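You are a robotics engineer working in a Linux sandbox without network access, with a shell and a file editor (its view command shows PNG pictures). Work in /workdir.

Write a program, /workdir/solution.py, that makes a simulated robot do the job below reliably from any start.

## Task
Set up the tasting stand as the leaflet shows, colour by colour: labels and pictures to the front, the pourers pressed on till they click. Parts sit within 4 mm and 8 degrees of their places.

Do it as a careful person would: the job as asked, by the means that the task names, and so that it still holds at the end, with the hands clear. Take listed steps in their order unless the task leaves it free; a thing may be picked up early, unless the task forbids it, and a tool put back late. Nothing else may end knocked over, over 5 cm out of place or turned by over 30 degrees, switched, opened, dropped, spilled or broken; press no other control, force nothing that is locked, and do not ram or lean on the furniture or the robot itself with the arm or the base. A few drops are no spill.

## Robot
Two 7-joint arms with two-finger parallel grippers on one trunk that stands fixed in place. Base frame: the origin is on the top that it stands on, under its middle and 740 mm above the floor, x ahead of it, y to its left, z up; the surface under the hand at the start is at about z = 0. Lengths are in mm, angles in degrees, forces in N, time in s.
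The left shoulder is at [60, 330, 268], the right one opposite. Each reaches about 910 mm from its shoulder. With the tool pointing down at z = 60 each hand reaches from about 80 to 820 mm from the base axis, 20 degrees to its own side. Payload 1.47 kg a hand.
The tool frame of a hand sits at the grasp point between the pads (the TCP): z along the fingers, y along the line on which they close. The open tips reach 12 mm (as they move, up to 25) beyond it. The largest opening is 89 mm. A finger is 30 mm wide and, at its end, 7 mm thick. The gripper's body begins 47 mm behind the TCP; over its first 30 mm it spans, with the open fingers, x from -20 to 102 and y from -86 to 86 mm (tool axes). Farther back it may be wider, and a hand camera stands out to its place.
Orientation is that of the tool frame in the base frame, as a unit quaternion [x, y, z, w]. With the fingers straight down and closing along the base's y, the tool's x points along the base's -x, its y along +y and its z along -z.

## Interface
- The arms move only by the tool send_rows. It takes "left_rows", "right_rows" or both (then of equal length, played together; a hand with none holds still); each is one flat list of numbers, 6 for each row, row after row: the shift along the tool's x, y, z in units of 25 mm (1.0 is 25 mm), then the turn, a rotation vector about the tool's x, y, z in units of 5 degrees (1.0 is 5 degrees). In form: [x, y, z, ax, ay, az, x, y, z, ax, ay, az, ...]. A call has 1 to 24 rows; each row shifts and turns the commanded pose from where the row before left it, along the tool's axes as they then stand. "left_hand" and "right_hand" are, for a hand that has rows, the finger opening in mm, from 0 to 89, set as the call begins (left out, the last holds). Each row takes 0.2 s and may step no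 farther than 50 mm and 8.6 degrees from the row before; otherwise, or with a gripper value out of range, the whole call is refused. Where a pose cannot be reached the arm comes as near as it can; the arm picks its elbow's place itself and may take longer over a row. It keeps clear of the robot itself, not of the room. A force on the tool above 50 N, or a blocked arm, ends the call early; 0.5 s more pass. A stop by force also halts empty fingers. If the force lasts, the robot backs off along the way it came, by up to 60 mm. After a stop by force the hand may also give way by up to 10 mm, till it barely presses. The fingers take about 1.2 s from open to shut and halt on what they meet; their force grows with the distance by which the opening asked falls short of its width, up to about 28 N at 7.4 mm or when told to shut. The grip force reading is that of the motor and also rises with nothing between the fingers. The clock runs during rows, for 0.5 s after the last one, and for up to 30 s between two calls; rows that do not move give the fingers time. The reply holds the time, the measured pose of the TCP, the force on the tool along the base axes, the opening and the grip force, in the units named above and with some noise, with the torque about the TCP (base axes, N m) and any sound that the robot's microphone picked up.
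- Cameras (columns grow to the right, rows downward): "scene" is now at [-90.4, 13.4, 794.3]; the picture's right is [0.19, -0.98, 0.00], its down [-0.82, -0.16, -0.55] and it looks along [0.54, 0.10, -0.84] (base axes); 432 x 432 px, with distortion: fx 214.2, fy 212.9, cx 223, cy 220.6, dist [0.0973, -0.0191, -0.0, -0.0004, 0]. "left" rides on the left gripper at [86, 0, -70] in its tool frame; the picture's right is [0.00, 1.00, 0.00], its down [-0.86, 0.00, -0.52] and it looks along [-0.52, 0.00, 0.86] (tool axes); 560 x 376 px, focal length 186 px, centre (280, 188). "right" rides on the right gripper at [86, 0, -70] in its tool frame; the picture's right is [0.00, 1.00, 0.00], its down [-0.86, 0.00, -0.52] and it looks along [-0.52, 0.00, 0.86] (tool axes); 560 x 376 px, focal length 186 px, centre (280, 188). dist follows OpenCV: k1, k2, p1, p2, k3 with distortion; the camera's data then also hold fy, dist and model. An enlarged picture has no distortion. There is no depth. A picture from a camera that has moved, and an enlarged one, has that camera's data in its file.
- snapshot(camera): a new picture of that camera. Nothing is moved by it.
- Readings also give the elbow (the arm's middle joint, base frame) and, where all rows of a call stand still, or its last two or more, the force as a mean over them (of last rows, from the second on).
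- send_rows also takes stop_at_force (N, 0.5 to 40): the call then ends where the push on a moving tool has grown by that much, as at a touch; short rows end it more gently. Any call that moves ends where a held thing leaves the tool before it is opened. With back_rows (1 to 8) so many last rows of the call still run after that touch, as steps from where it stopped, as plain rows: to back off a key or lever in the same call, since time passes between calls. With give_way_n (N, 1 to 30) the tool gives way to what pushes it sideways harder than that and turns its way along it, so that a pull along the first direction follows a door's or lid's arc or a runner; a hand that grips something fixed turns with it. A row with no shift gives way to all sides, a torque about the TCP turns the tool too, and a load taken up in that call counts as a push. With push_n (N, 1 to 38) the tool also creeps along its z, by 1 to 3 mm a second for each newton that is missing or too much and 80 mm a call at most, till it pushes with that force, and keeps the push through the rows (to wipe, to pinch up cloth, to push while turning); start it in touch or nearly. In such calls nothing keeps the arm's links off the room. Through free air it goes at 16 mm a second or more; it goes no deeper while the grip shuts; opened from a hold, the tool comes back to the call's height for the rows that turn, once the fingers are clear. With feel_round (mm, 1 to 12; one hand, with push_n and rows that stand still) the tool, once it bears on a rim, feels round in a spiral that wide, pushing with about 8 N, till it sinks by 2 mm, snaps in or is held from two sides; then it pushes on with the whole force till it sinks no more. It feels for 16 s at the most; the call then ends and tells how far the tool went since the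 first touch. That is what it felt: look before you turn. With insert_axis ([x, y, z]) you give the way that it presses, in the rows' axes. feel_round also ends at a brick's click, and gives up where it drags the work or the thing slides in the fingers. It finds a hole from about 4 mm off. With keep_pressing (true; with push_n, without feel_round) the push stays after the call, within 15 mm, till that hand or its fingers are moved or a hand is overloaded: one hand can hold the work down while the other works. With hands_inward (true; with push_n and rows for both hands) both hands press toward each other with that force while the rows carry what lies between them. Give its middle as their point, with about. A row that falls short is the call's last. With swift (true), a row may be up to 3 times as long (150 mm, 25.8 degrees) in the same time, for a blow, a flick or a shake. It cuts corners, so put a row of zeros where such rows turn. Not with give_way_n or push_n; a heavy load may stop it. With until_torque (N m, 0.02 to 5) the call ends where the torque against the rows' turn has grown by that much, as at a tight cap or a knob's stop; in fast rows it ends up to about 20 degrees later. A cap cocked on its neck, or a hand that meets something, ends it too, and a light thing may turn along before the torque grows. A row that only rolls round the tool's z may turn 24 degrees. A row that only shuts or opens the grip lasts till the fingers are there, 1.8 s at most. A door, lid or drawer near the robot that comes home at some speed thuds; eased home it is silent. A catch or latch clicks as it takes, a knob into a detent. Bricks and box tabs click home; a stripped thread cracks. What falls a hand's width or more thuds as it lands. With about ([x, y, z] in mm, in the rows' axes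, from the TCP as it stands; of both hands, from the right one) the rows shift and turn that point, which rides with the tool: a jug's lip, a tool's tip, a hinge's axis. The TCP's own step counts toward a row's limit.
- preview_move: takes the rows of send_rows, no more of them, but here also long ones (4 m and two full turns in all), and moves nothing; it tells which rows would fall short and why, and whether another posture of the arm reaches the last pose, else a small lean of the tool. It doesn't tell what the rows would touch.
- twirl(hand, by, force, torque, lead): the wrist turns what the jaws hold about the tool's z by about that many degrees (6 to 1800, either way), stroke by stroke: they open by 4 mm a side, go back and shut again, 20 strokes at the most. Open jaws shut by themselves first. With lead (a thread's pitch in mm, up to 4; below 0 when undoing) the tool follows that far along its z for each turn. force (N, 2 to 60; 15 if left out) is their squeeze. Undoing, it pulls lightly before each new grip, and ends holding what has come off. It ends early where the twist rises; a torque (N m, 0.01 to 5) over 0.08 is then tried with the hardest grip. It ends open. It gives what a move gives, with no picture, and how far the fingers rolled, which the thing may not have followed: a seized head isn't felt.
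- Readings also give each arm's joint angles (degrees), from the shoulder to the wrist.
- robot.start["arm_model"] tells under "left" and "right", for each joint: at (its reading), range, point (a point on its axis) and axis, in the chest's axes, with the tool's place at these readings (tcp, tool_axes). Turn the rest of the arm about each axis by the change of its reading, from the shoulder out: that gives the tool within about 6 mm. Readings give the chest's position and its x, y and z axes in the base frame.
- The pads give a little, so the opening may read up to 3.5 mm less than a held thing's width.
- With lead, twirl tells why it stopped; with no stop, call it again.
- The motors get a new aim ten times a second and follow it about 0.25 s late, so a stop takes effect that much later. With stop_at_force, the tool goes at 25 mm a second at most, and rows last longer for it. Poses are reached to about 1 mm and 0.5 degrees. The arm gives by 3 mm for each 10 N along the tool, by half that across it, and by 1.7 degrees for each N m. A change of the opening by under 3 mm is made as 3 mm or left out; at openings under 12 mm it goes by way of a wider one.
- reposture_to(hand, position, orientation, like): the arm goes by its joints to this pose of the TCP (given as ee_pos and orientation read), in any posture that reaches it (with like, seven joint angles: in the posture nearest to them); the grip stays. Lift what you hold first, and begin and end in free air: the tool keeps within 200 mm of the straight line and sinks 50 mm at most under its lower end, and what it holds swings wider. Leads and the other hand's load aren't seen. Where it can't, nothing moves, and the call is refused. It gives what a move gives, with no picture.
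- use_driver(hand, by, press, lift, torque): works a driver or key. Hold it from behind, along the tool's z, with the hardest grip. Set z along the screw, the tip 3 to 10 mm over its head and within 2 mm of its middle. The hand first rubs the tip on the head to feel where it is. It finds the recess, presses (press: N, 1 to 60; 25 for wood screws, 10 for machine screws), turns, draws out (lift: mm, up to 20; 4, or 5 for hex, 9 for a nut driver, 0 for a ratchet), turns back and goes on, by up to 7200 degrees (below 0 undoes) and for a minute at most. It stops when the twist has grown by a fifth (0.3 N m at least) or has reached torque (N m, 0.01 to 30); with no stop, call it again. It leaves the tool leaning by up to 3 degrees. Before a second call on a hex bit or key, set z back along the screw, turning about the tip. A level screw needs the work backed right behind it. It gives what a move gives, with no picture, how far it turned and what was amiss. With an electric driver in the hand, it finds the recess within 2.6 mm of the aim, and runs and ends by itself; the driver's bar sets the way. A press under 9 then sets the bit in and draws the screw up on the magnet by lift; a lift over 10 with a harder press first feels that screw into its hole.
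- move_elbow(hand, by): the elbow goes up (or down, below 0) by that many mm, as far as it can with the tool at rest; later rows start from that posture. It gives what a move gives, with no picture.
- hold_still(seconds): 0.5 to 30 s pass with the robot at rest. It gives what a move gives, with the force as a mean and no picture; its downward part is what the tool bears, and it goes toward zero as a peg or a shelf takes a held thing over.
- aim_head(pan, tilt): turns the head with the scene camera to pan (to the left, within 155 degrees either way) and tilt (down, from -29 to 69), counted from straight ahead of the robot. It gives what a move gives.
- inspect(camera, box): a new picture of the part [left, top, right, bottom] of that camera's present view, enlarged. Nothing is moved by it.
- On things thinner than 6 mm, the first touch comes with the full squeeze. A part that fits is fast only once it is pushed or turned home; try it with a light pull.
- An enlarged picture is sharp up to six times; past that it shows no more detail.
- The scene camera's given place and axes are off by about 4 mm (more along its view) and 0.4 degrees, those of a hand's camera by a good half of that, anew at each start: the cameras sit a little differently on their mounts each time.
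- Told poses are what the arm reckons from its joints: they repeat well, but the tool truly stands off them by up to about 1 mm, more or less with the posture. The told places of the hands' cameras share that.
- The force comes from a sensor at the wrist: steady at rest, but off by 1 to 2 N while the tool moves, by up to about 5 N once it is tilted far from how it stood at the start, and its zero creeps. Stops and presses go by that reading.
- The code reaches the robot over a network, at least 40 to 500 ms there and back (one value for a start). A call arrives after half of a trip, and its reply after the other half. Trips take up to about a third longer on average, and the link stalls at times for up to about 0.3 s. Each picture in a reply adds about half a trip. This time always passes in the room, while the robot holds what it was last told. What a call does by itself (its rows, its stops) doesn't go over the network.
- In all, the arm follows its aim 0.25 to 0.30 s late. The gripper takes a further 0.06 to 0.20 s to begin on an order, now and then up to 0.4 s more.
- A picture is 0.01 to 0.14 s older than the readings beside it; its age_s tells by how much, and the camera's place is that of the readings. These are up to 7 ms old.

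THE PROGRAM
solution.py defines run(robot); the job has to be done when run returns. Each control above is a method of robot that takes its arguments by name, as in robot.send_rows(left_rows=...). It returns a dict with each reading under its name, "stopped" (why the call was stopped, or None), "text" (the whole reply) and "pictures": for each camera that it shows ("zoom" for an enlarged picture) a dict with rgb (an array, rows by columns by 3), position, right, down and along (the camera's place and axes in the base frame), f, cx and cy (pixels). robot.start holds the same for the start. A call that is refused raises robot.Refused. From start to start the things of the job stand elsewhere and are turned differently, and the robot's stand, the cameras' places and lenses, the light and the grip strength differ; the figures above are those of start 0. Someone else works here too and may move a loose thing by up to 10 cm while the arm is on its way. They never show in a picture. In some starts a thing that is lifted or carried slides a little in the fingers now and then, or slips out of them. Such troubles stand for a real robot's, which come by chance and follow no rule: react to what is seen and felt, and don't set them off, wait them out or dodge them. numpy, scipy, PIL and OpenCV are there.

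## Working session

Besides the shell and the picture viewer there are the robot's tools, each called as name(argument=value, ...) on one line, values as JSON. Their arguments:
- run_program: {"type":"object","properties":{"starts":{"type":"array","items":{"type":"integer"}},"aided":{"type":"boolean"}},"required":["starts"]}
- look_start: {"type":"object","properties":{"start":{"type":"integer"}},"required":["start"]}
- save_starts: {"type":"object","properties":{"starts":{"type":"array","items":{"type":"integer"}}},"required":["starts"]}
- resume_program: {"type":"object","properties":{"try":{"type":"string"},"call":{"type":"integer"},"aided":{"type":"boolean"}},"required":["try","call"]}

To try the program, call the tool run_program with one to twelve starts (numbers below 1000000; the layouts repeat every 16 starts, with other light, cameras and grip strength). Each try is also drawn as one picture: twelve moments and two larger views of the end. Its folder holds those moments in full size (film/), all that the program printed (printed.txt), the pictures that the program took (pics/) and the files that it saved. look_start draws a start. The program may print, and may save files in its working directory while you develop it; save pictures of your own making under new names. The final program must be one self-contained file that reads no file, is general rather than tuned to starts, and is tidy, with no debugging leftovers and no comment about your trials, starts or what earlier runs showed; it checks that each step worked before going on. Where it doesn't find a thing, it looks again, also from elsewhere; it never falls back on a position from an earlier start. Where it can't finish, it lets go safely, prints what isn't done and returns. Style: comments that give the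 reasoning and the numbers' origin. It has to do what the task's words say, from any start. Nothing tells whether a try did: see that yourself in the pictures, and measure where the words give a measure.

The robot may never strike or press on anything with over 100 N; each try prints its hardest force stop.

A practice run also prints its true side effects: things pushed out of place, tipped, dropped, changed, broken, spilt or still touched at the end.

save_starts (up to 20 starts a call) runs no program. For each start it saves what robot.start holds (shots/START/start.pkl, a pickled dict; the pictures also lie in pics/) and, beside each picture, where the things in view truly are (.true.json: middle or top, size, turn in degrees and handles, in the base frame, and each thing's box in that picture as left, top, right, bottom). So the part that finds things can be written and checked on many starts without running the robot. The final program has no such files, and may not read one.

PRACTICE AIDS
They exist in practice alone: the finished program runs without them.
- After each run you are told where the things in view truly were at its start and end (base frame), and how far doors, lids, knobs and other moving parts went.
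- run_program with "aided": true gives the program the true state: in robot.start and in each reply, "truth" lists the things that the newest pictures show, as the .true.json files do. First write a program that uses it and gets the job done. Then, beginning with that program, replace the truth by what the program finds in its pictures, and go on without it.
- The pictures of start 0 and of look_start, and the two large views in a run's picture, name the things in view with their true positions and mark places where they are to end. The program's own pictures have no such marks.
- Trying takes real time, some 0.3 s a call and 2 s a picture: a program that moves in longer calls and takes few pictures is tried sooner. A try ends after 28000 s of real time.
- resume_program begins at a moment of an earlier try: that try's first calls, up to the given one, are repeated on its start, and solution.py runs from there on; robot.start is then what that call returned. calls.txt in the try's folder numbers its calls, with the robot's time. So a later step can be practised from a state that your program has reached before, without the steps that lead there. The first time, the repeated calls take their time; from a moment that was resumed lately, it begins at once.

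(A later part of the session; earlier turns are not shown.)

```bash
cd /workdir && ls && wc -l src/*.py && cat src/a_base.py src/b_arm.py
```

```text
b.sh
cal.pkl
dev0.py
dv.py
e1.py
e2.py
kin.py
lib0.py
mk.sh
mont.py
pics
runs
shots
solution.py
src
start0
t.py
t1.py
t2.py
t_mod.py
tab.py
util.py
v
  122 src/a_base.py
  294 src/b_arm.py
  389 src/c_view.py
  172 src/d_world.py
  200 src/e_find.py
   84 src/g_body.py
   35 src/h_job.py
 1296 total
"""Sets up the tasting stand as the leaflet shows: bottles, pourers, cups, tiles.

The hand cameras find the room, the stand and the parts. Each part is then taken from
above, set into its seat by feel and looked at again; one that lies is stood up on a
bare spot first. All moves are planned clear of what was seen.

Lengths are in mm, angles in degrees and forces in N. A pose is a 4 x 4 matrix in the
robot's base frame, and most helpers take whole stacks of poses.
"""
import itertools

import cv2
import numpy as np
from scipy.ndimage import gaussian_filter1d
from scipy.sparse.csgraph import dijkstra
from scipy.spatial.transform import Rotation

RANDOM = np.random.default_rng(0)


class Setback(Exception):
    """A step did not work out; the caller looks again and tries anew."""


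# ----------------------------------------------------------------------------- geometry

def shift(x=0.0, y=0.0, z=0.0):
    x, y, z = np.broadcast_arrays(x, y, z)
    pose = np.zeros(x.shape + (4, 4)) + np.eye(4)
    pose[..., 0, 3], pose[..., 1, 3], pose[..., 2, 3] = x, y, z
    return pose


def spin(axis, degrees):
    i, j = {"x": (1, 2), "y": (2, 0), "z": (0, 1)}[axis]
    angle = np.radians(degrees)
    pose = np.zeros(np.shape(angle) + (4, 4)) + np.eye(4)
    pose[..., i, i] = pose[..., j, j] = np.cos(angle)
    pose[..., j, i] = np.sin(angle)
    pose[..., i, j] = -pose[..., j, i]
    return pose


def twist(change):
    """The pose made by a shift (first three numbers) and a rotation vector (last three)."""
    change = np.asarray(change, float)
    pose = shift(*change[..., :3].T)
    pose[..., :3, :3] = Rotation.from_rotvec(change[..., 3:], degrees=True).as_matrix()
    return pose


def untwist(pose):
    return np.r_[pose[:3, 3], Rotation.from_matrix(pose[:3, :3]).as_rotvec(degrees=True)]


def inverse(pose):
    return np.linalg.inv(pose)


def carry(pose, points):
    """Points (n x 3) given in a pose's own axes, in the axes that the pose is given in."""
    return np.asarray(points) @ np.swapaxes(pose[..., :3, :3], -1, -2) + pose[..., None, :3, 3]


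def length(vectors):
    return np.linalg.norm(vectors, axis=-1)


def unit(vectors):
    return vectors / np.maximum(length(vectors), 1e-9)[..., None]


def wrap(degrees):
    return (degrees + 180) % 360 - 180


def bearing(y, x):
    return np.degrees(np.arctan2(y, x))


def lean(pose):
    """How far a pose's z is from straight up."""
    return np.degrees(np.arccos(np.clip(pose[..., 2, 2], -1, 1)))


def grid(*axes):
    return np.array(list(itertools.product(*axes)), float)


def block(pose, low, high, rounding=0.0):
    """A solid box, as (middle, half size, radius of its four upright edges)."""
    low, high = np.array(low, float), np.array(high, float)
    return pose @ shift(*(low + high) / 2), (high - low) / 2, rounding


def drum(pose, radius, bottom, top):
    return block(pose, (-radius, -radius, bottom), (radius, radius, top), radius)


def corners(solid):
    return carry(solid[0], grid((-1, 1), (-1, 1), (-1, 1)) * solid[1])


def distance(solids, points):
    """From each point (... x 3) to the nearest solid; below zero inside one."""
    into = inverse(np.array([s[0] for s in solids])).astype(np.float32)
    half = np.array([s[1] for s in solids], np.float32)[:, :, None]
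    rounding = np.array([s[2] for s in solids], np.float32)[:, None]

    def join(a, b):
        return (np.sqrt(np.maximum(a, 0) ** 2 + np.maximum(b, 0) ** 2)
                + np.minimum(np.maximum(a, b), 0))

    flat = points.reshape(-1, 3).astype(np.float32)
    nearest = []
    for first in range(0, len(flat), 1000):     # in pieces that stay in the processor's cache
        out = np.abs(into[:, :3, :3] @ flat[first:first + 1000].T + into[:, :3, 3:]) - half
        across = join(out[:, 0] + rounding, out[:, 1] + rounding) - rounding
        nearest.append(join(across, out[:, 2]).min(0))
    return np.concatenate(nearest).reshape(points.shape[:-1])


# --------------------------------------------------------------------------------- arms

# The right arm as robot.start["arm_model"] gives it, with all joints turned back to zero:
# for each joint its offset from the one before and its axis. The left is its mirror image.
SHOULDER = np.array([60.0, -330.0, 268.0])
UPPER_ARM = np.array([52.5, 0.0, 293.0])
FOREARM = np.array([-77.5, 0.0, 342.5])
WRIST_TO_TCP = np.array([-76.0, 0.0, 246.8])
JOINTS = (((0, 0, 0), "z"), ((0, 0, 0), "y"), ((0, 0, 0), "z"), (UPPER_ARM, "y"),
          (FOREARM, "z"), ((0, 0, 0), "y"), (WRIST_TO_TCP, "z"))
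# The ranges, less what rows need to work in. The elbow is stretched at 23 degrees.
JOINT_LOW = np.array([-160, -105, -160, 36, -160, -86, -163])
JOINT_HIGH = np.array([160, 108, 160, 172, 160, 145, 163])
JOINT_SWEEP = np.array([10, 10, 7, 8, 4, 5, 2])     # about the mm that a degree moves the hand
FULL_OPEN = 89

# Balls that cover the links, measured in pictures of the arm: link, x, y, z, radius.
LINK_BALLS = np.array([
    (0, 0, 0, -268, 64), (0, 0, 0, -225, 52), (0, 0, 0, -180, 52), (0, 0, 0, -130, 54),
    (0, 0, 0, -70, 56), (1, 0, 0, 0, 58), (1, 0, 66, 0, 52), (2, 0, 75, 60, 42),
    (2, 0, 70, 117, 47), (2, 0, 0, 117, 50), (2, 0, 0, 180, 46), (3, 0, 0, 230, 47),
    (3, 40, 15, 285, 52), (4, 0, 0, 0, 48), (4, 0, -68, 0, 44), (4, -40, -70, 50, 42),
    (4, -77, -66, 100, 44), (4, -77, 0, 100, 46), (4, -77, 0, 160, 45), (4, -77, 0, 210, 45),
    (5, 0, -35, -105, 42), (5, 0, -55, -55, 38), (5, 0, -52, 0, 42), (5, 0, 0, 0, 44),
    (6, -38, 0, -20, 44), (6, -76, 0, -20, 44), (6, -76, 0, 20, 44), (6, -76, 0, 70, 44)], float)
LINK_OF_BALL = LINK_BALLS[:, 0].astype(int)
LINK_SLACK = 8      # the links' shapes are known less well than the hand's
TRAVEL_GAP = 16     # kept from everything on the way from one place to another


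def fingertip(opening):
    """How far the tips reach beyond the TCP: the fingers swing on links 55 mm long."""
    return np.sqrt(55 ** 2 - (opening / 2 - 9) ** 2) - 30


def knuckles(opening):
    """The bends (x, y, z) of one finger's linkage, from the pad back to the body."""
    return np.array([(0, opening / 2 + 11, fingertip(opening) - 45),
                     (0, 46 + opening / 3, -34 - 0.38 * opening), (0, 45, -95)])


def hand_balls(opening):
    """Balls (x, y, z, radius) that cover the gripper and its camera, in the tool's axes."""
    tip, inner = fingertip(opening), opening / 2
    near, bend, root = knuckles(opening)
    linkage = np.r_[np.linspace(near, bend, 4), np.linspace(bend, root, 4)[1:3]]
    finger = np.r_[grid((-11.5, -4, 4, 11.5), [inner + 3.5], (tip - 3.5, tip - 9), [4.2]),
                   grid((-8.5, 0, 8.5), [inner + 6.5], (tip - 17, tip - 26, tip - 34), [7]),
                   np.c_[linkage, np.full(6, 10)]]
    return np.r_[finger, finger * (1, -1, 1, 1),
                 grid((-8, 14), (-38, -19, 0, 19, 38), [-60], [13]),
                 grid([0], (-22, 22), [-90], [32]), grid([0], (-14, 14), [-125], [40]),
                 grid([-42], [0], (-90, -106), [19]),
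                 [(90, 0, -81, 22), (72, 0, -95, 16), (55, 0, -108, 16)]]


def gap_of_balls(solids, poses, balls):
    return (distance(solids, carry(poses, balls[:, :3])) - balls[:, 3]).min(-1)


def sweep(change):
    return length(change * JOINT_SWEEP)


def find_route(start, goal, gap):
    """Postures from start to goal, joined by clear straight lines in joint space.

    The shortest way through a growing cloud of clear postures is checked line by line,
    and a blocked line is struck out, until a way holds. gap(postures) tells the clearance.
    """
    ends = np.array([start, goal])
    end_gaps = gap(ends)

    def clear(postures):
        # An end may lie close to something, so the gap asked for grows with the way from it.
        asked = (end_gaps - 2 + 0.08 * sweep(postures[:, None] - ends)).min(1)
        return gap(postures) >= np.minimum(asked, TRAVEL_GAP)

    nodes, verdicts = ends, {}
    for spread in (0, 8, 16, 28, 45, 70):
        if spread:
            more = start + RANDOM.uniform(-0.3, 1.3, (60, 1)).clip(0, 1) * (goal - start)
            more += RANDOM.normal(size=(60, 7)) * spread * (0.8, 0.6, 0.5, 0.7, 0.4, 0.6, 0.5)
            more[:, 1] -= RANDOM.uniform(0, 20, 60)     # leaning back lifts the hand
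            more = more.clip(JOINT_LOW, JOINT_HIGH)
            nodes = np.r_[nodes, more[clear(more)][:14]]
        costs = sweep(nodes[:, None] - nodes) + 250     # a halt takes as long as 250 mm of way
        for (a, b), good in verdicts.items():
            costs[a, b] = costs[b, a] = costs[a, b] * good
        for _ in range(60):
            onward = dijkstra(costs, indices=1, return_predecessors=True)[1]
            if onward[0] < 0:
                break
            way = [0]
            while way[-1] != 1:
                way.append(onward[way[-1]])
            for a, b in map(sorted, zip(way, way[1:])):
                if (a, b) not in verdicts:
                    count = int(sweep(nodes[a] - nodes[b]) / 16) + 3
                    verdicts[a, b] = clear(np.linspace(nodes[a], nodes[b], count)).all()
                if not verdicts[a, b]:
                    costs[a, b] = costs[b, a] = 0
                    break
            else:
                return nodes[way]
    return None


class Link:
    """The robot's controls, with the newest readings kept."""

    def __init__(self, robot):
        self.robot = robot
        self.readings = dict(robot.start)

    def call(self, control, **arguments):
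        try:
            reply = getattr(self.robot, control)(**arguments)
        except self.robot.Refused as refusal:
            raise Setback(f"{control} was refused: {refusal}") from None
        self.readings.update(reply)
        return reply


class Arm:
    """One arm: its kinematics, its clearance from things, and its moves."""

    def __init__(self, link, side):
        self.link, self.side = link, side
        self.mirror = np.diag([1.0, -1.0 if side == "left" else 1.0, 1.0, 1.0])
        self.shoulder = self.mirror[:3, :3] @ SHOULDER
        self.load = None            # the part in the fingers ...
        self.hold = np.eye(4)       # ... and its pose in the tool's axes

    def reading(self, name):
        return np.array(self.link.readings[f"{self.side}_{name}"], float)

    @property
    def joints(self):
        return self.reading("joint angles")

    @property
    def opening(self):
        return float(self.reading("grip_width").clip(0, FULL_OPEN))

    @property
    def tool(self):
        pose = shift(*self.reading("ee_pos"))
        pose[:3, :3] = Rotation.from_quat(self.reading("orientation")).as_matrix()
        return pose

    def frames(self, postures):
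        """The poses of the foot, the six links and the tool (n x 8 x 4 x 4)."""
        frames = [np.broadcast_to(self.mirror @ shift(*SHOULDER), (len(postures), 4, 4))]
        for (offset, axis), angles in zip(JOINTS, np.transpose(postures)):
            frames.append(frames[-1] @ shift(*offset) @ spin(axis, angles))
        frames[-1] = frames[-1] @ spin("z", 180) @ self.mirror
        return np.stack(frames, 1)

    def postures(self, tool):
        """Joint angles that put the tool at a pose; rows of NaN where there are none.

        The last joint is the free choice. It is stepped away from the two values that lay
        the arm in one plane; the distance from shoulder to wrist then fixes the elbow, and
        the rest follows. The same row means the same kind of posture for nearby poses.
        """
        flange = self.mirror @ tool @ self.mirror @ spin("z", 180)
        shoulder = carry(inverse(flange), [SHOULDER])
        swivels = np.array([0, 3, -3, 7, -7, 13, -13, 21, -21, 32, -32, 46, -46, 65, -65])
        swivel, side, wrist_way, shoulder_way = grid(swivels, (0, 180), (1, -1), (1, -1)).T
        q7 = swivel + side - bearing(shoulder[0, 1], shoulder[0, 0])
        reach = -(carry(spin("z", q7), shoulder)[:, 0] + WRIST_TO_TCP)
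        upper, fore = length(UPPER_ARM), length(FOREARM)
        stretched = bearing(*UPPER_ARM[::2]) - bearing(*FOREARM[::2])
        with np.errstate(invalid="ignore", divide="ignore"):
            cosine = (length(reach) ** 2 - upper ** 2 - fore ** 2) / (2 * upper * fore)
            q4 = stretched + np.degrees(np.arccos(cosine))
            bent = carry(spin("y", -q4), [UPPER_ARM])[:, 0] + FOREARM
            sine = -reach[:, 1] / bent[:, 0]
            cosine = wrist_way * np.sqrt(1 - sine ** 2)
            q5 = bearing(sine, cosine)
            q6 = bearing(bent[:, 0] * cosine, bent[:, 2]) - bearing(reach[:, 0], reach[:, 2])
            rest = flange @ spin("z", -q7) @ spin("y", -q6) @ spin("z", -q5) @ spin("y", -q4)
            q1 = bearing(shoulder_way * rest[:, 1, 2], shoulder_way * rest[:, 0, 2])
            q3 = bearing(shoulder_way * rest[:, 2, 1], -shoulder_way * rest[:, 2, 0])
            found = wrap(np.stack([q1, shoulder_way * lean(rest), q3, q4, q5, q6, q7], 1))
        found[~((found > JOINT_LOW) & (found < JOINT_HIGH)).all(1)] = np.nan
        return found

    def hand(self, opening=None):
        """Balls that cover the hand and what it holds."""
        balls = hand_balls(self.opening if opening is None else opening)
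        return balls if self.load is None else np.r_[balls, self.load.balls(self.hold)]

    def link_balls(self, frames):
        return carry(frames[:, LINK_OF_BALL], LINK_BALLS[:, None, 1:4])[:, :, 0]

    def solids(self, posture):
        """The arm in a posture, for the other arm to keep clear of."""
        frames = self.frames([posture])
        middles = self.link_balls(frames)[0]
        links = [drum(shift(*middle), radius, -0.9 * radius, 0.9 * radius)
                 for middle, radius in zip(middles, LINK_BALLS[:, 4])]
        return links + [block(frames[0, 7], (-55, -88, -160), (112, 88, 25), 50)]

    def gap(self, solids, postures, hand):
        """The clearance of each posture from the solids and from the arm itself."""
        frames = self.frames(postures)
        links, radii = self.link_balls(frames), LINK_BALLS[:, 4]
        moving = LINK_OF_BALL >= 2
        outer = (distance(solids, links[:, moving]) - radii[moving]).min(1) - LINK_SLACK
        balls = np.concatenate([links, carry(frames[:, 7], hand[:, :3])], 1)
        # Links that are less than three joints apart cannot meet within the joints' ranges.
        a, b = np.nonzero(np.r_[LINK_OF_BALL, [7] * len(hand)] - LINK_OF_BALL[:, None] >= 3)
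        squares = (balls ** 2).sum(2)
        apart = squares[:, a] + squares[:, b] - 2 * (links @ balls.swapaxes(1, 2))[:, a, b]
        inner = (np.sqrt(apart) - radii[a] - np.r_[radii, hand[:, 3]][b]).min(1)
        if len(hand):
            outer = np.minimum(outer, gap_of_balls(solids, frames[:, 7], hand))
        return np.minimum(outer, inner)

    def reach(self, solids, tools):
        """The best posture at the first pose that leads on through the others, and its cost.

        Only the links are checked here: the hand's clearance doesn't depend on the posture.
        """
        found = [self.postures(tools[0])]
        if np.isnan(found[0]).all():
            return None, np.inf
        found = np.stack(found + [self.postures(tool) for tool in tools[1:]], 1)
        found = found[(np.abs(found - found[:, :1])[..., 3:] < 65).all((1, 2))]
        room = np.minimum(found - JOINT_LOW, JOINT_HIGH - found)
        costs = (((found / (200, 200, 80, np.inf, 110, np.inf, np.inf)) ** 2).sum(2)
                 + ((1 - room / 18).clip(0) ** 2).sum(2)).max(1)
        costs += sweep(found[:, 0] - self.joints) / 2000
        best = np.argsort(costs)[:14]
        if not len(best):
            return None, np.inf
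        gaps = self.gap(solids, found[best].reshape(-1, 7), np.empty((0, 4)))
        gaps = gaps.reshape(len(best), -1).min(1)
        costs = np.where(gaps > 8, costs[best] + 2 * (1 - gaps / 45).clip(0) ** 2, np.inf)
        return found[best[costs.argmin()], 0], costs.min()

    def travel(self, solids, posture):
        """Goes to a posture through free air."""
        hand = self.hand()
        route = find_route(self.joints, posture, lambda postures: self.gap(solids, postures, hand))
        if route is None:
            raise Setback(f"the {self.side} arm has no clear way")
        for stop in route[1:]:
            self.swing(self.joints, stop)

    def swing(self, start, goal):
        """Follows a straight line in joint space, in pieces as flat as reposture_to wants."""
        if sweep(goal - start) < 3:
            return
        tools = self.frames(np.linspace(start, goal, 11))[:, 7]
        places = tools[:, :3, 3]
        bulge = length(places - np.linspace(places[0], places[-1], 11)).max()
        sag = places[[0, -1], 2].min() - places[:, 2].min()
        reply = None
        if bulge < 130 and sag < 30:
            try:
                reply = self.link.call(
                    "reposture_to", hand=self.side, position=places[-1].tolist(),
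                    orientation=Rotation.from_matrix(tools[-1, :3, :3]).as_quat().tolist(),
                    like=goal.tolist())
            except Setback:
                if sweep(goal - start) < 200:
                    raise
        if reply is None:
            self.swing(start, (start + goal) / 2)
            self.swing((start + goal) / 2, goal)
        elif reply["stopped"]:
            raise Setback(f"the {self.side} arm was stopped: {reply['stopped']}")

    def send(self, rows, opening=None, **options):
        options[f"{self.side}_rows"] = (np.array(rows) / (25, 25, 25, 5, 5, 5)).ravel().tolist()
        if opening is not None:
            options[f"{self.side}_hand"] = float(opening)
        return self.link.call("send_rows", **options)

    def slide(self, goal, step=30, rest=0, **options):
        """Moves the tool straight to a pose by so many mm a row, then rests for some rows."""
        change = untwist(inverse(self.tool) @ goal)
        count = int(np.clip(max(length(change[:3]) / step, length(change[3:]) / 6) + 1, 1, 22))
        rows = [np.r_[change[:3] @ twist(change * i / count)[:3, :3], change[3:]] / count
                for i in range(count)]
        return self.send(rows + [np.zeros(6)] * rest, **options)

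    def set_fingers(self, opening):
        return self.send([np.zeros(6)], opening)
```

```bash
cd /workdir && cat src/c_view.py
```

```text
# ----------------------------------------------------------------------------- pictures

# A hand camera in the tool's axes (x to the picture's right, y down it, z along the view).
CAMERA_MOUNT = shift(86, 0, -70) @ spin("y", -31.08) @ spin("z", 90)
PICTURE_SIZE = np.array([560, 376])
FOCAL_LENGTH = 186
SEAT_ERROR = (1.5, 1.5, 3.0, 0.2, 0.2, 0.2)     # how far off a hand camera is said to sit

# Tints are (log R/G, log B/G) against the grey table, so brightness and colour cast drop
# out. Each material is a line of tints, measured in pictures from glare to full colour.
TINTS = {
    "yellow": ((0.0, -0.42), (0.03, -1.05), (0.03, -1.8)),
    "orange": ((0.33, -0.14), (0.45, -0.4), (0.55, -0.85), (0.9, -1.2)),
    "green": ((-0.15, -0.1), (-0.35, -0.52), (-0.6, -1.0)),
    "blue": ((-0.22, 0.2), (-0.72, 0.39), (-1.4, 0.6)),
    "oak": ((0.17, -0.2), (0.27, -0.42)),           # the stand
    "pine": ((0.07, -0.14), (0.1, -0.27)),          # the boards that the parts come on
    "grey": ((0.02, -0.02), (-0.03, 0.08)),         # table, walls and paper
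    "navy": ((-0.2, 0.45), (-0.6, 0.95)),           # the window frame
}
COLOURS = ("yellow", "orange", "green", "blue")
TINT_STEP, TINT_LIMIT = 0.02, 2.0


def tint_tables():
    """For each material, how likely it is at each tint: the nearest line wins, softly."""
    steps = np.arange(-TINT_LIMIT, TINT_LIMIT + TINT_STEP, TINT_STEP)
    tints = grid(steps, steps)
    weights = {}
    for name, line in TINTS.items():
        dots = np.concatenate([np.linspace(a, b, 25) for a, b in zip(line, line[1:])])
        weights[name] = np.exp(-length(tints[:, None] - dots).min(1) / 0.03)
    total = sum(weights.values())
    return {name: (weight / total).reshape(len(steps), -1).astype(np.float32)
            for name, weight in weights.items()}


TINT_TABLES = tint_tables()


class Camera:
    """A hand camera, with what has been learned about its seat and its colour cast."""

    def __init__(self, arm):
        self.arm = arm
        self.seat = np.eye(4)       # its true pose in the axes of its told pose
        self.cast = np.zeros(2)     # the tint in which it shows the grey table

    def enlarged(self, low, size):
        box = [int(edge) for edge in (*low, *(low + size))]
        return self.arm.link.call("inspect", camera=self.arm.side, box=box)["pictures"]["zoom"]

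    def snapshot(self):
        return self.arm.link.call("snapshot", camera=self.arm.side)["pictures"][self.arm.side]

    def wide_view(self):
        """The whole view at twice the detail, from four quarters brought to one exposure."""
        whole = self.snapshot()
        rgb = cv2.resize(whole["rgb"], None, fx=2, fy=2).astype(np.float32)
        width, height = PICTURE_SIZE
        for left, top in itertools.product((0, width), (0, height)):
            quarter = self.enlarged(np.array([left, top]) // 2, PICTURE_SIZE // 2)["rgb"]
            place = rgb[top:top + height, left:left + width]
            place[:] = quarter * (place.mean() / quarter.mean())
        doubled = {name: 2 * whole[name] for name in ("f", "cx", "cy")}
        return View(self, {**whole, **doubled, "rgb": rgb.clip(0, 255).astype(np.uint8)})

    def close_view(self, points):
        """The part of the view that holds these points, enlarged."""
        local = carry(inverse(self.arm.tool @ CAMERA_MOUNT), points)
        pixels = local[:, :2] / local[:, 2:].clip(20) * FOCAL_LENGTH + PICTURE_SIZE / 2
        low, high = pixels.min(0).clip(0, PICTURE_SIZE), pixels.max(0).clip(0, PICTURE_SIZE)
        share = max(((high - low) / PICTURE_SIZE).max(), 0.2)
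        if share > 0.9:
            return View(self, self.snapshot())
        size = np.round(PICTURE_SIZE * share)
        low = np.round((low + high - size) / 2).clip(0, PICTURE_SIZE - size)
        return View(self, self.enlarged(low, size))

    def learn_cast(self, views):
        """Takes the commonest tint of the table top in these views as grey."""
        spots = grid(range(60, 700, 8), range(-480, 600, 8), [0])
        tints = np.concatenate([view.at(view.tint, spots)[view.at(view.seen, spots) > 0]
                                for view in views])
        # Wood is warmer than the table, so the search begins among the cooler tints.
        self.cast = np.array([np.percentile(tints[:, 0], 35), np.percentile(tints[:, 1], 65)])
        for _ in range(20):
            weights = np.exp(-(length(tints - self.cast) / 0.04) ** 2)
            self.cast = weights @ tints / weights.sum()
        for view in views:
            view.maps.clear()


class View:
    """One picture with its camera's pose, and maps of which material shows where."""

    def __init__(self, camera, picture):
        self.camera = camera
        self.rgb = picture["rgb"]
        self.told = shift(*picture["position"])
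        axes = np.array([picture["right"], picture["down"], picture["along"]]).T
        self.told[:3, :3] = Rotation.from_matrix(axes).as_matrix()
        # The told centre counts from the picture's corner, array indices from a pixel's middle.
        self.lens = np.array([[picture["f"], 0, picture["cx"] - 0.5],
                              [0, picture["f"], picture["cy"] - 0.5], [0, 0, 1]])
        logs = np.log(cv2.GaussianBlur(self.rgb.astype(np.float32), (0, 0), 0.9) + 4)
        self.tint = logs[..., ::2] - logs[..., 1:2]
        self.light = logs.max(2)
        # For edges, a change of tint counts for more than one of brightness: shadows have none.
        self.contrast = np.dstack([logs.mean(2), 1.3 * self.tint])
        self.maps = {}
        self.seen = 1 - self.outline(self.own_arm(camera.arm))
        self.seen[[0, -1]] = self.seen[:, [0, -1]] = 0

    @staticmethod
    def own_arm(arm):
        """Convex pieces that cover the camera's own arm and gripper, with 2 mm to spare."""
        inner, tip = arm.opening / 2, fingertip(arm.opening)
        linkage = knuckles(arm.opening)[:, None] + grid((-11, 11), (-11, 11), (-11, 11))
        finger = [np.r_[grid((-17, 17), (inner - 2.5, inner + 15), (tip - 42, tip - 11)),
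                        grid((-17, 17), (inner - 2.5, inner + 9), [tip + 2])],
                  np.r_[linkage.reshape(-1, 3), grid((-16, 16), [inner / 2 + 2], [-55])]]
        pieces = finger + [piece * (1, -1, 1) for piece in finger]
        pieces.append(grid((-20, 23), (-48, 48), (-70, -48)))
        ball = 1.2 * unit(grid(*[(-1, 0, 1)] * 3))
        links = arm.link_balls(arm.frames([arm.joints]))[0, :, None] + LINK_BALLS[:, 4:, None] * ball
        return [carry(arm.tool, piece) for piece in pieces] + list(links)

    @property
    def pose(self):
        return self.told @ self.camera.seat

    @property
    def eye(self):
        return self.pose[:3, 3]

    def pixels(self, points, pose=None):
        rays = carry(inverse(self.pose if pose is None else pose), points)
        rays[..., 2] = rays[..., 2].clip(1)
        return (rays @ self.lens.T)[..., :2] / rays[..., 2:]

    def at(self, image, points):
        """The image's values where these points show; its rim stands for all beyond it."""
        last = np.array(image.shape[1::-1]) - 1
        pixels = np.round(self.pixels(points)).clip(0, last).astype(int)
        return image[pixels[..., 1], pixels[..., 0]]

    def outline(self, pieces):
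        """A mask of convex pieces, each given by its corners."""
        mask = np.zeros(self.rgb.shape[:2], np.uint8)
        for piece in pieces:
            local = carry(inverse(self.pose), piece)
            ahead, behind = local[local[:, 2] > 10, None], local[local[:, 2] <= 10]
            if len(ahead):      # what lies behind the camera is cut off 10 mm before it
                cuts = ahead + (behind - ahead) * (10 - ahead[..., 2:]) / (behind - ahead)[..., 2:]
                pixels = self.pixels(np.r_[ahead[:, 0], cuts.reshape(-1, 3)], np.eye(4))
                hull = cv2.convexHull(pixels.astype(np.float32))
                cv2.fillConvexPoly(mask, np.round(hull).astype(np.int32), 1)
        return mask.astype(np.float32)

    def shows(self, material):
        """How likely each pixel is to show the material; zero behind the own hand."""
        if material not in self.maps:
            # Black plastic has about a third of the picture's middle brightness.
            level = np.median(self.light[::4, ::4][self.seen[::4, ::4] > 0])
            if material == "black":
                plain = ((0.3 - length(self.tint - self.camera.cast)) / 0.12).clip(0, 1)
                likely = ((level - self.light - 0.55) / 0.35).clip(0, 1) * plain
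            else:
                tint = (self.tint - self.camera.cast).clip(-TINT_LIMIT, TINT_LIMIT)
                index = np.round((tint + TINT_LIMIT) / TINT_STEP).astype(int)
                likely = TINT_TABLES[material][index[..., 0], index[..., 1]]
            self.maps[material] = (likely * self.seen).astype(np.float32)
        return self.maps[material]


def panel(pose, across, up, step, layer=0):
    """Patches over a rectangle in a pose's x-z plane, facing its -y.

    A patch is its middle, its normal times its area, and the layer that it should match.
    """
    counts = [max(1, round((high - low) / step)) for low, high in (across, up)]
    x, z = (np.linspace(*span, 2 * count + 1)[1::2] for span, count in zip((across, up), counts))
    middles = carry(pose, grid(x, [0], z))
    area = np.ptp(across) * np.ptp(up) / len(middles)
    return np.c_[middles, np.tile([*(-pose[:3, 1] * area), layer], (len(middles), 1))]


def lid(height, along_x, along_y, step, layer=0):
    """Patches over a level rectangle, facing up."""
    return panel(shift(z=height) @ spin("x", -90), along_x, along_y, step, layer)


def casing(half_x, half_y, bottom, top, step):
    """Patches over the four sides and the bottom of a box."""
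    sides = [panel(spin("z", turn) @ shift(y=-depth), (-width, width), (bottom, top), step)
             for turn, (width, depth) in zip((0, 90, 180, 270), [(half_x, half_y), (half_y, half_x)] * 2)]
    return sides + [panel(shift(z=bottom) @ spin("x", 90), (-half_x, half_x), (-half_y, half_y), step)]


def lathe(profile, step, layer=0):
    """Patches over a turned shape; its (radius, z) profile runs up the outside."""
    patches = []
    for start, end in zip(np.array(profile), np.array(profile[1:])):
        count = max(1, round(length(end - start) / step))
        wider, higher = (end - start) / count
        for radius, z in np.linspace(start, end, 2 * count + 1)[1::2]:
            ways = ring(1, 1, max(3, round(2 * np.pi * radius / step)))
            normals = ways * (higher, higher, -wider) * 2 * np.pi * radius / len(ways)
            patches.append(np.c_[ways * (radius, radius, z), normals, np.full(len(ways), layer)])
    return np.concatenate(patches)


class Match:
    """Scores poses of a patch model by what the pictures show where its patches would be.

    Each view brings a stack of layers, positive where they suit the thing and negative
    where they don't. The score is their sum over the area (mm^2) turned to the cameras.
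    """

    def __init__(self, patches, views, layers):
        self.patches = np.concatenate(patches).astype(np.float32)
        self.views = views
        self.layers = [np.array(stack, np.float32) for stack in layers]

    def __call__(self, poses):
        if len(poses) > 200:
            return np.concatenate([self(poses[i:i + 200]) for i in range(0, len(poses), 200)])
        middles, normals = self.patches[:, :3], self.patches[:, 3:6]
        layer = self.patches[:, 6].astype(np.int32)
        back = inverse(poses)
        total = np.zeros(len(poses))
        for view, layers in zip(self.views, self.layers):
            eyes = carry(back, [view.eye])[:, 0].astype(np.float32)
            ranges = (eyes ** 2).sum(1)[:, None] - 2 * eyes @ middles.T + (middles ** 2).sum(1)
            areas = (eyes @ normals.T - (middles * normals).sum(1)).clip(0) / np.sqrt(ranges + 1)
            onto = (view.lens @ (inverse(view.pose) @ poses)[:, :3]).astype(np.float32)
            rays = onto[:, :, :3] @ middles.T + onto[:, :, 3:]
            depth = rays[:, 2].clip(1)
            _, height, width = layers.shape
            columns = (rays[:, 0] / depth + 0.5).clip(0, width - 1).astype(np.int32)
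            rows = (rays[:, 1] / depth + 0.5).clip(0, height - 1).astype(np.int32)
            values = layers.ravel()[(layer * height + rows) * width + columns]
            total += (values * areas * (depth > 1)).sum(1)
        return total


def climb(score, pose, spread, rounds=9, tries=70):
    """The best pose near a first guess, and its score, by a shrinking random search.

    spread is how far to search at first: three shifts and three turns, in the base's axes.
    """
    spread, middle = np.array(spread, float), np.zeros(6)
    place = shift(*pose[:3, 3])
    best = pose, -np.inf
    for _ in range(rounds):
        changes = middle + RANDOM.normal(size=(tries, 6)) * spread
        changes[0] = middle
        poses = place @ twist(changes) @ inverse(place) @ pose
        scores = score(poses)
        order = np.argsort(-scores)[:tries // 7]
        if scores[order[0]] > best[1]:
            best = poses[order[0]], scores[order[0]]
        middle = changes[order].mean(0)
        spread = 0.35 * spread + 0.65 * changes[order].std(0)
    return best


def on_table(places):
    """Level poses from rows of x, y and turn."""
    return shift(places[:, 0], places[:, 1]) @ spin("z", places[:, 2])


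def search(score, poses, spread, keep=3):
    """Climbs from the best few of many poses."""
    best = poses[np.argsort(-score(poses))[:keep]]
    return max((climb(score, pose, spread) for pose in best), key=lambda found: found[1])


def ring(radius, z, count=32):
    angles = np.radians(np.arange(count) * 360 / count)
    return np.c_[radius * np.cos(angles), radius * np.sin(angles), np.full(count, z)]


def oblong(half_x, half_y, z, rounding=0.0):
    """The corners of a level rectangle, counterclockwise; rounded ones in three steps."""
    if not rounding:
        return np.array([(half_x, half_y, z), (-half_x, half_y, z),
                         (-half_x, -half_y, z), (half_x, -half_y, z)])
    arcs = ring(rounding, 0, 12)[(np.arange(4)[:, None] * 3 + np.arange(4)) % 12]
    return (oblong(half_x - rounding, half_y - rounding, z)[:, None] + arcs).reshape(-1, 3)


def trace(loop, step, eye=None):
    """Points along a closed line and its directions there, evenly spaced as seen from an eye."""
    sides = np.roll(loop, -1, 0) - loop
    lengths = length(sides if eye is None else np.cross(sides, unit(loop - eye))) + 1e-6
    ends = np.cumsum(lengths)
    marks = np.arange(step / 2, ends[-1], step)
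    side = np.searchsorted(ends, marks)
    share = 1 - (ends[side] - marks) / lengths[side]
    return np.c_[loop[side] + sides[side] * share[:, None], unit(sides[side])]


def silhouette(corners_, view, pose, step):
    """The outline of a convex body in a view, traced in the body's own axes."""
    hull = cv2.convexHull(view.pixels(carry(pose, corners_)).astype(np.float32), returnPoints=False)
    return trace(corners_[hull[:, 0]], step, carry(inverse(pose), [view.eye]))


class EdgeProbe:
    """The edges that a view shows near some lines of a model.

    Through each traced point a short probe is laid, across the line and the sight. Where the
    picture changes most along it is an edge. Given a material, edges that have it on the
    inside alone are preferred.
    """

    def __init__(self, view, pose, traced, reach, material=None, screens=()):
        points, along = carry(pose, traced[:, :3]), traced[:, 3:] @ pose[:3, :3].T
        across = unit(np.cross(along, points - view.eye))
        seen = view.at(view.seen, points + np.array([-2, 2])[:, None, None] * across).min(0) > 0
        if len(screens) and seen.any():
            steps = np.linspace(2, 13, 24)[:, None] ** 2
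            sights = points[seen, None] + unit(view.eye - points[seen])[:, None] * steps
            seen[seen] = distance(screens, sights).min(1) > 1
        self.view, self.points, self.across = view, points[seen], across[seen]
        self.offsets = np.linspace(-reach, reach, 51)
        self.strength = np.zeros((seen.sum(), len(self.offsets)))
        self.pixel = carry(inverse(view.pose), self.points)[:, 2:] / view.lens[0, 0]    # in mm
        if not seen.any():
            return
        probes = self.points[:, None] + self.across[:, None] * self.offsets[:, None]
        profile = np.mean([
            cv2.remap(view.contrast, view.pixels(probes + along[seen, None] * aside).astype("f4"),
                      None, cv2.INTER_CUBIC, borderMode=cv2.BORDER_REPLICATE)
            for aside in (-1, -0.5, 0, 0.5, 1)], 0)
        slope = gaussian_filter1d(profile, 1, axis=1, order=1)
        change = length(slope) * self.pixel / (self.offsets[1] - self.offsets[0])
        peak = (change[:, 1:-1] > change[:, :-2]) & (change[:, 1:-1] >= change[:, 2:])
        # The grain of a picture makes changes of up to about 0.015 a pixel.
        self.strength[:, 1:-1] = peak * (change ** 2 / (change ** 2 + 0.03 ** 2))[:, 1:-1]
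        if material:
            aside = (self.across * (0.5 + 2 * self.pixel))[:, None]
            within, beyond = (view.at(view.shows(material), probes + way * aside) for way in (-1, 1))
            self.strength *= 0.15 + 0.85 * (within - beyond).clip(0)

    def levers(self, frame):
        """How far each point moves along its probe as a frame shifts and turns in its own axes."""
        turning = np.radians(np.cross(self.points - frame[:3, 3], self.across))
        return np.c_[self.across @ frame[:3, :3], turning @ frame[:3, :3]]


def fit_edges(probes_at, pose, freedom, reaches=(6, 3), pivot=(0, 0, 0), seats=()):
    """Draws a model onto the edges near it. Returns its pose and the share of it that fits.

    probes_at(pose, reach) lays the probes. freedom is how far the pose may be off: three
    shifts and three turns about the pivot, in the base's axes. The seats of the cameras that
    are named are corrected along with it.
    """
    for reach in reaches:
        probes = [probe for probe in probes_at(pose, reach) if len(probe.points)]
        if not probes:
            return pose, 0.0
        frame = shift(*carry(pose, [pivot])[0])
        levers = np.concatenate([
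            np.hstack([probe.levers(frame)] + [-probe.levers(probe.view.pose)
                                               * (probe.view.camera is camera) for camera in seats])
            for probe in probes])
        spreads = np.r_[freedom, SEAT_ERROR * len(seats)] + 1e-6
        so_far = np.concatenate([np.zeros(6)] + [untwist(camera.seat) for camera in seats])
        strength = np.concatenate([probe.strength for probe in probes])
        pixel = np.concatenate([probe.pixel for probe in probes])
        offsets, change = probes[0].offsets, np.zeros(len(spreads))
        # Each point is drawn to the edges near it, within a width that narrows step by step.
        for width in np.geomspace(reach / 2.5, 0.45, 14):
            widths = np.maximum(width, 0.8 * pixel)
            pulls = strength * np.exp(-((offsets - (levers @ change)[:, None]) / widths) ** 2 / 2)
            fitting = pulls.max(1).mean()
            # Neighbouring points err alike, so ten of them count as one.
            pulls /= (pulls.sum(1, keepdims=True) + 0.3) * 10 * widths ** 2
            change = np.linalg.solve((levers.T * pulls.sum(1)) @ levers + np.diag(spreads ** -2),
                                     levers.T @ (pulls @ offsets) - so_far / spreads ** 2)
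        pose = frame @ twist(change[:6]) @ inverse(frame) @ pose
        for camera, correction in zip(seats, change[6:].reshape(-1, 6)):
            camera.seat = camera.seat @ twist(correction)
    return pose, fitting
```

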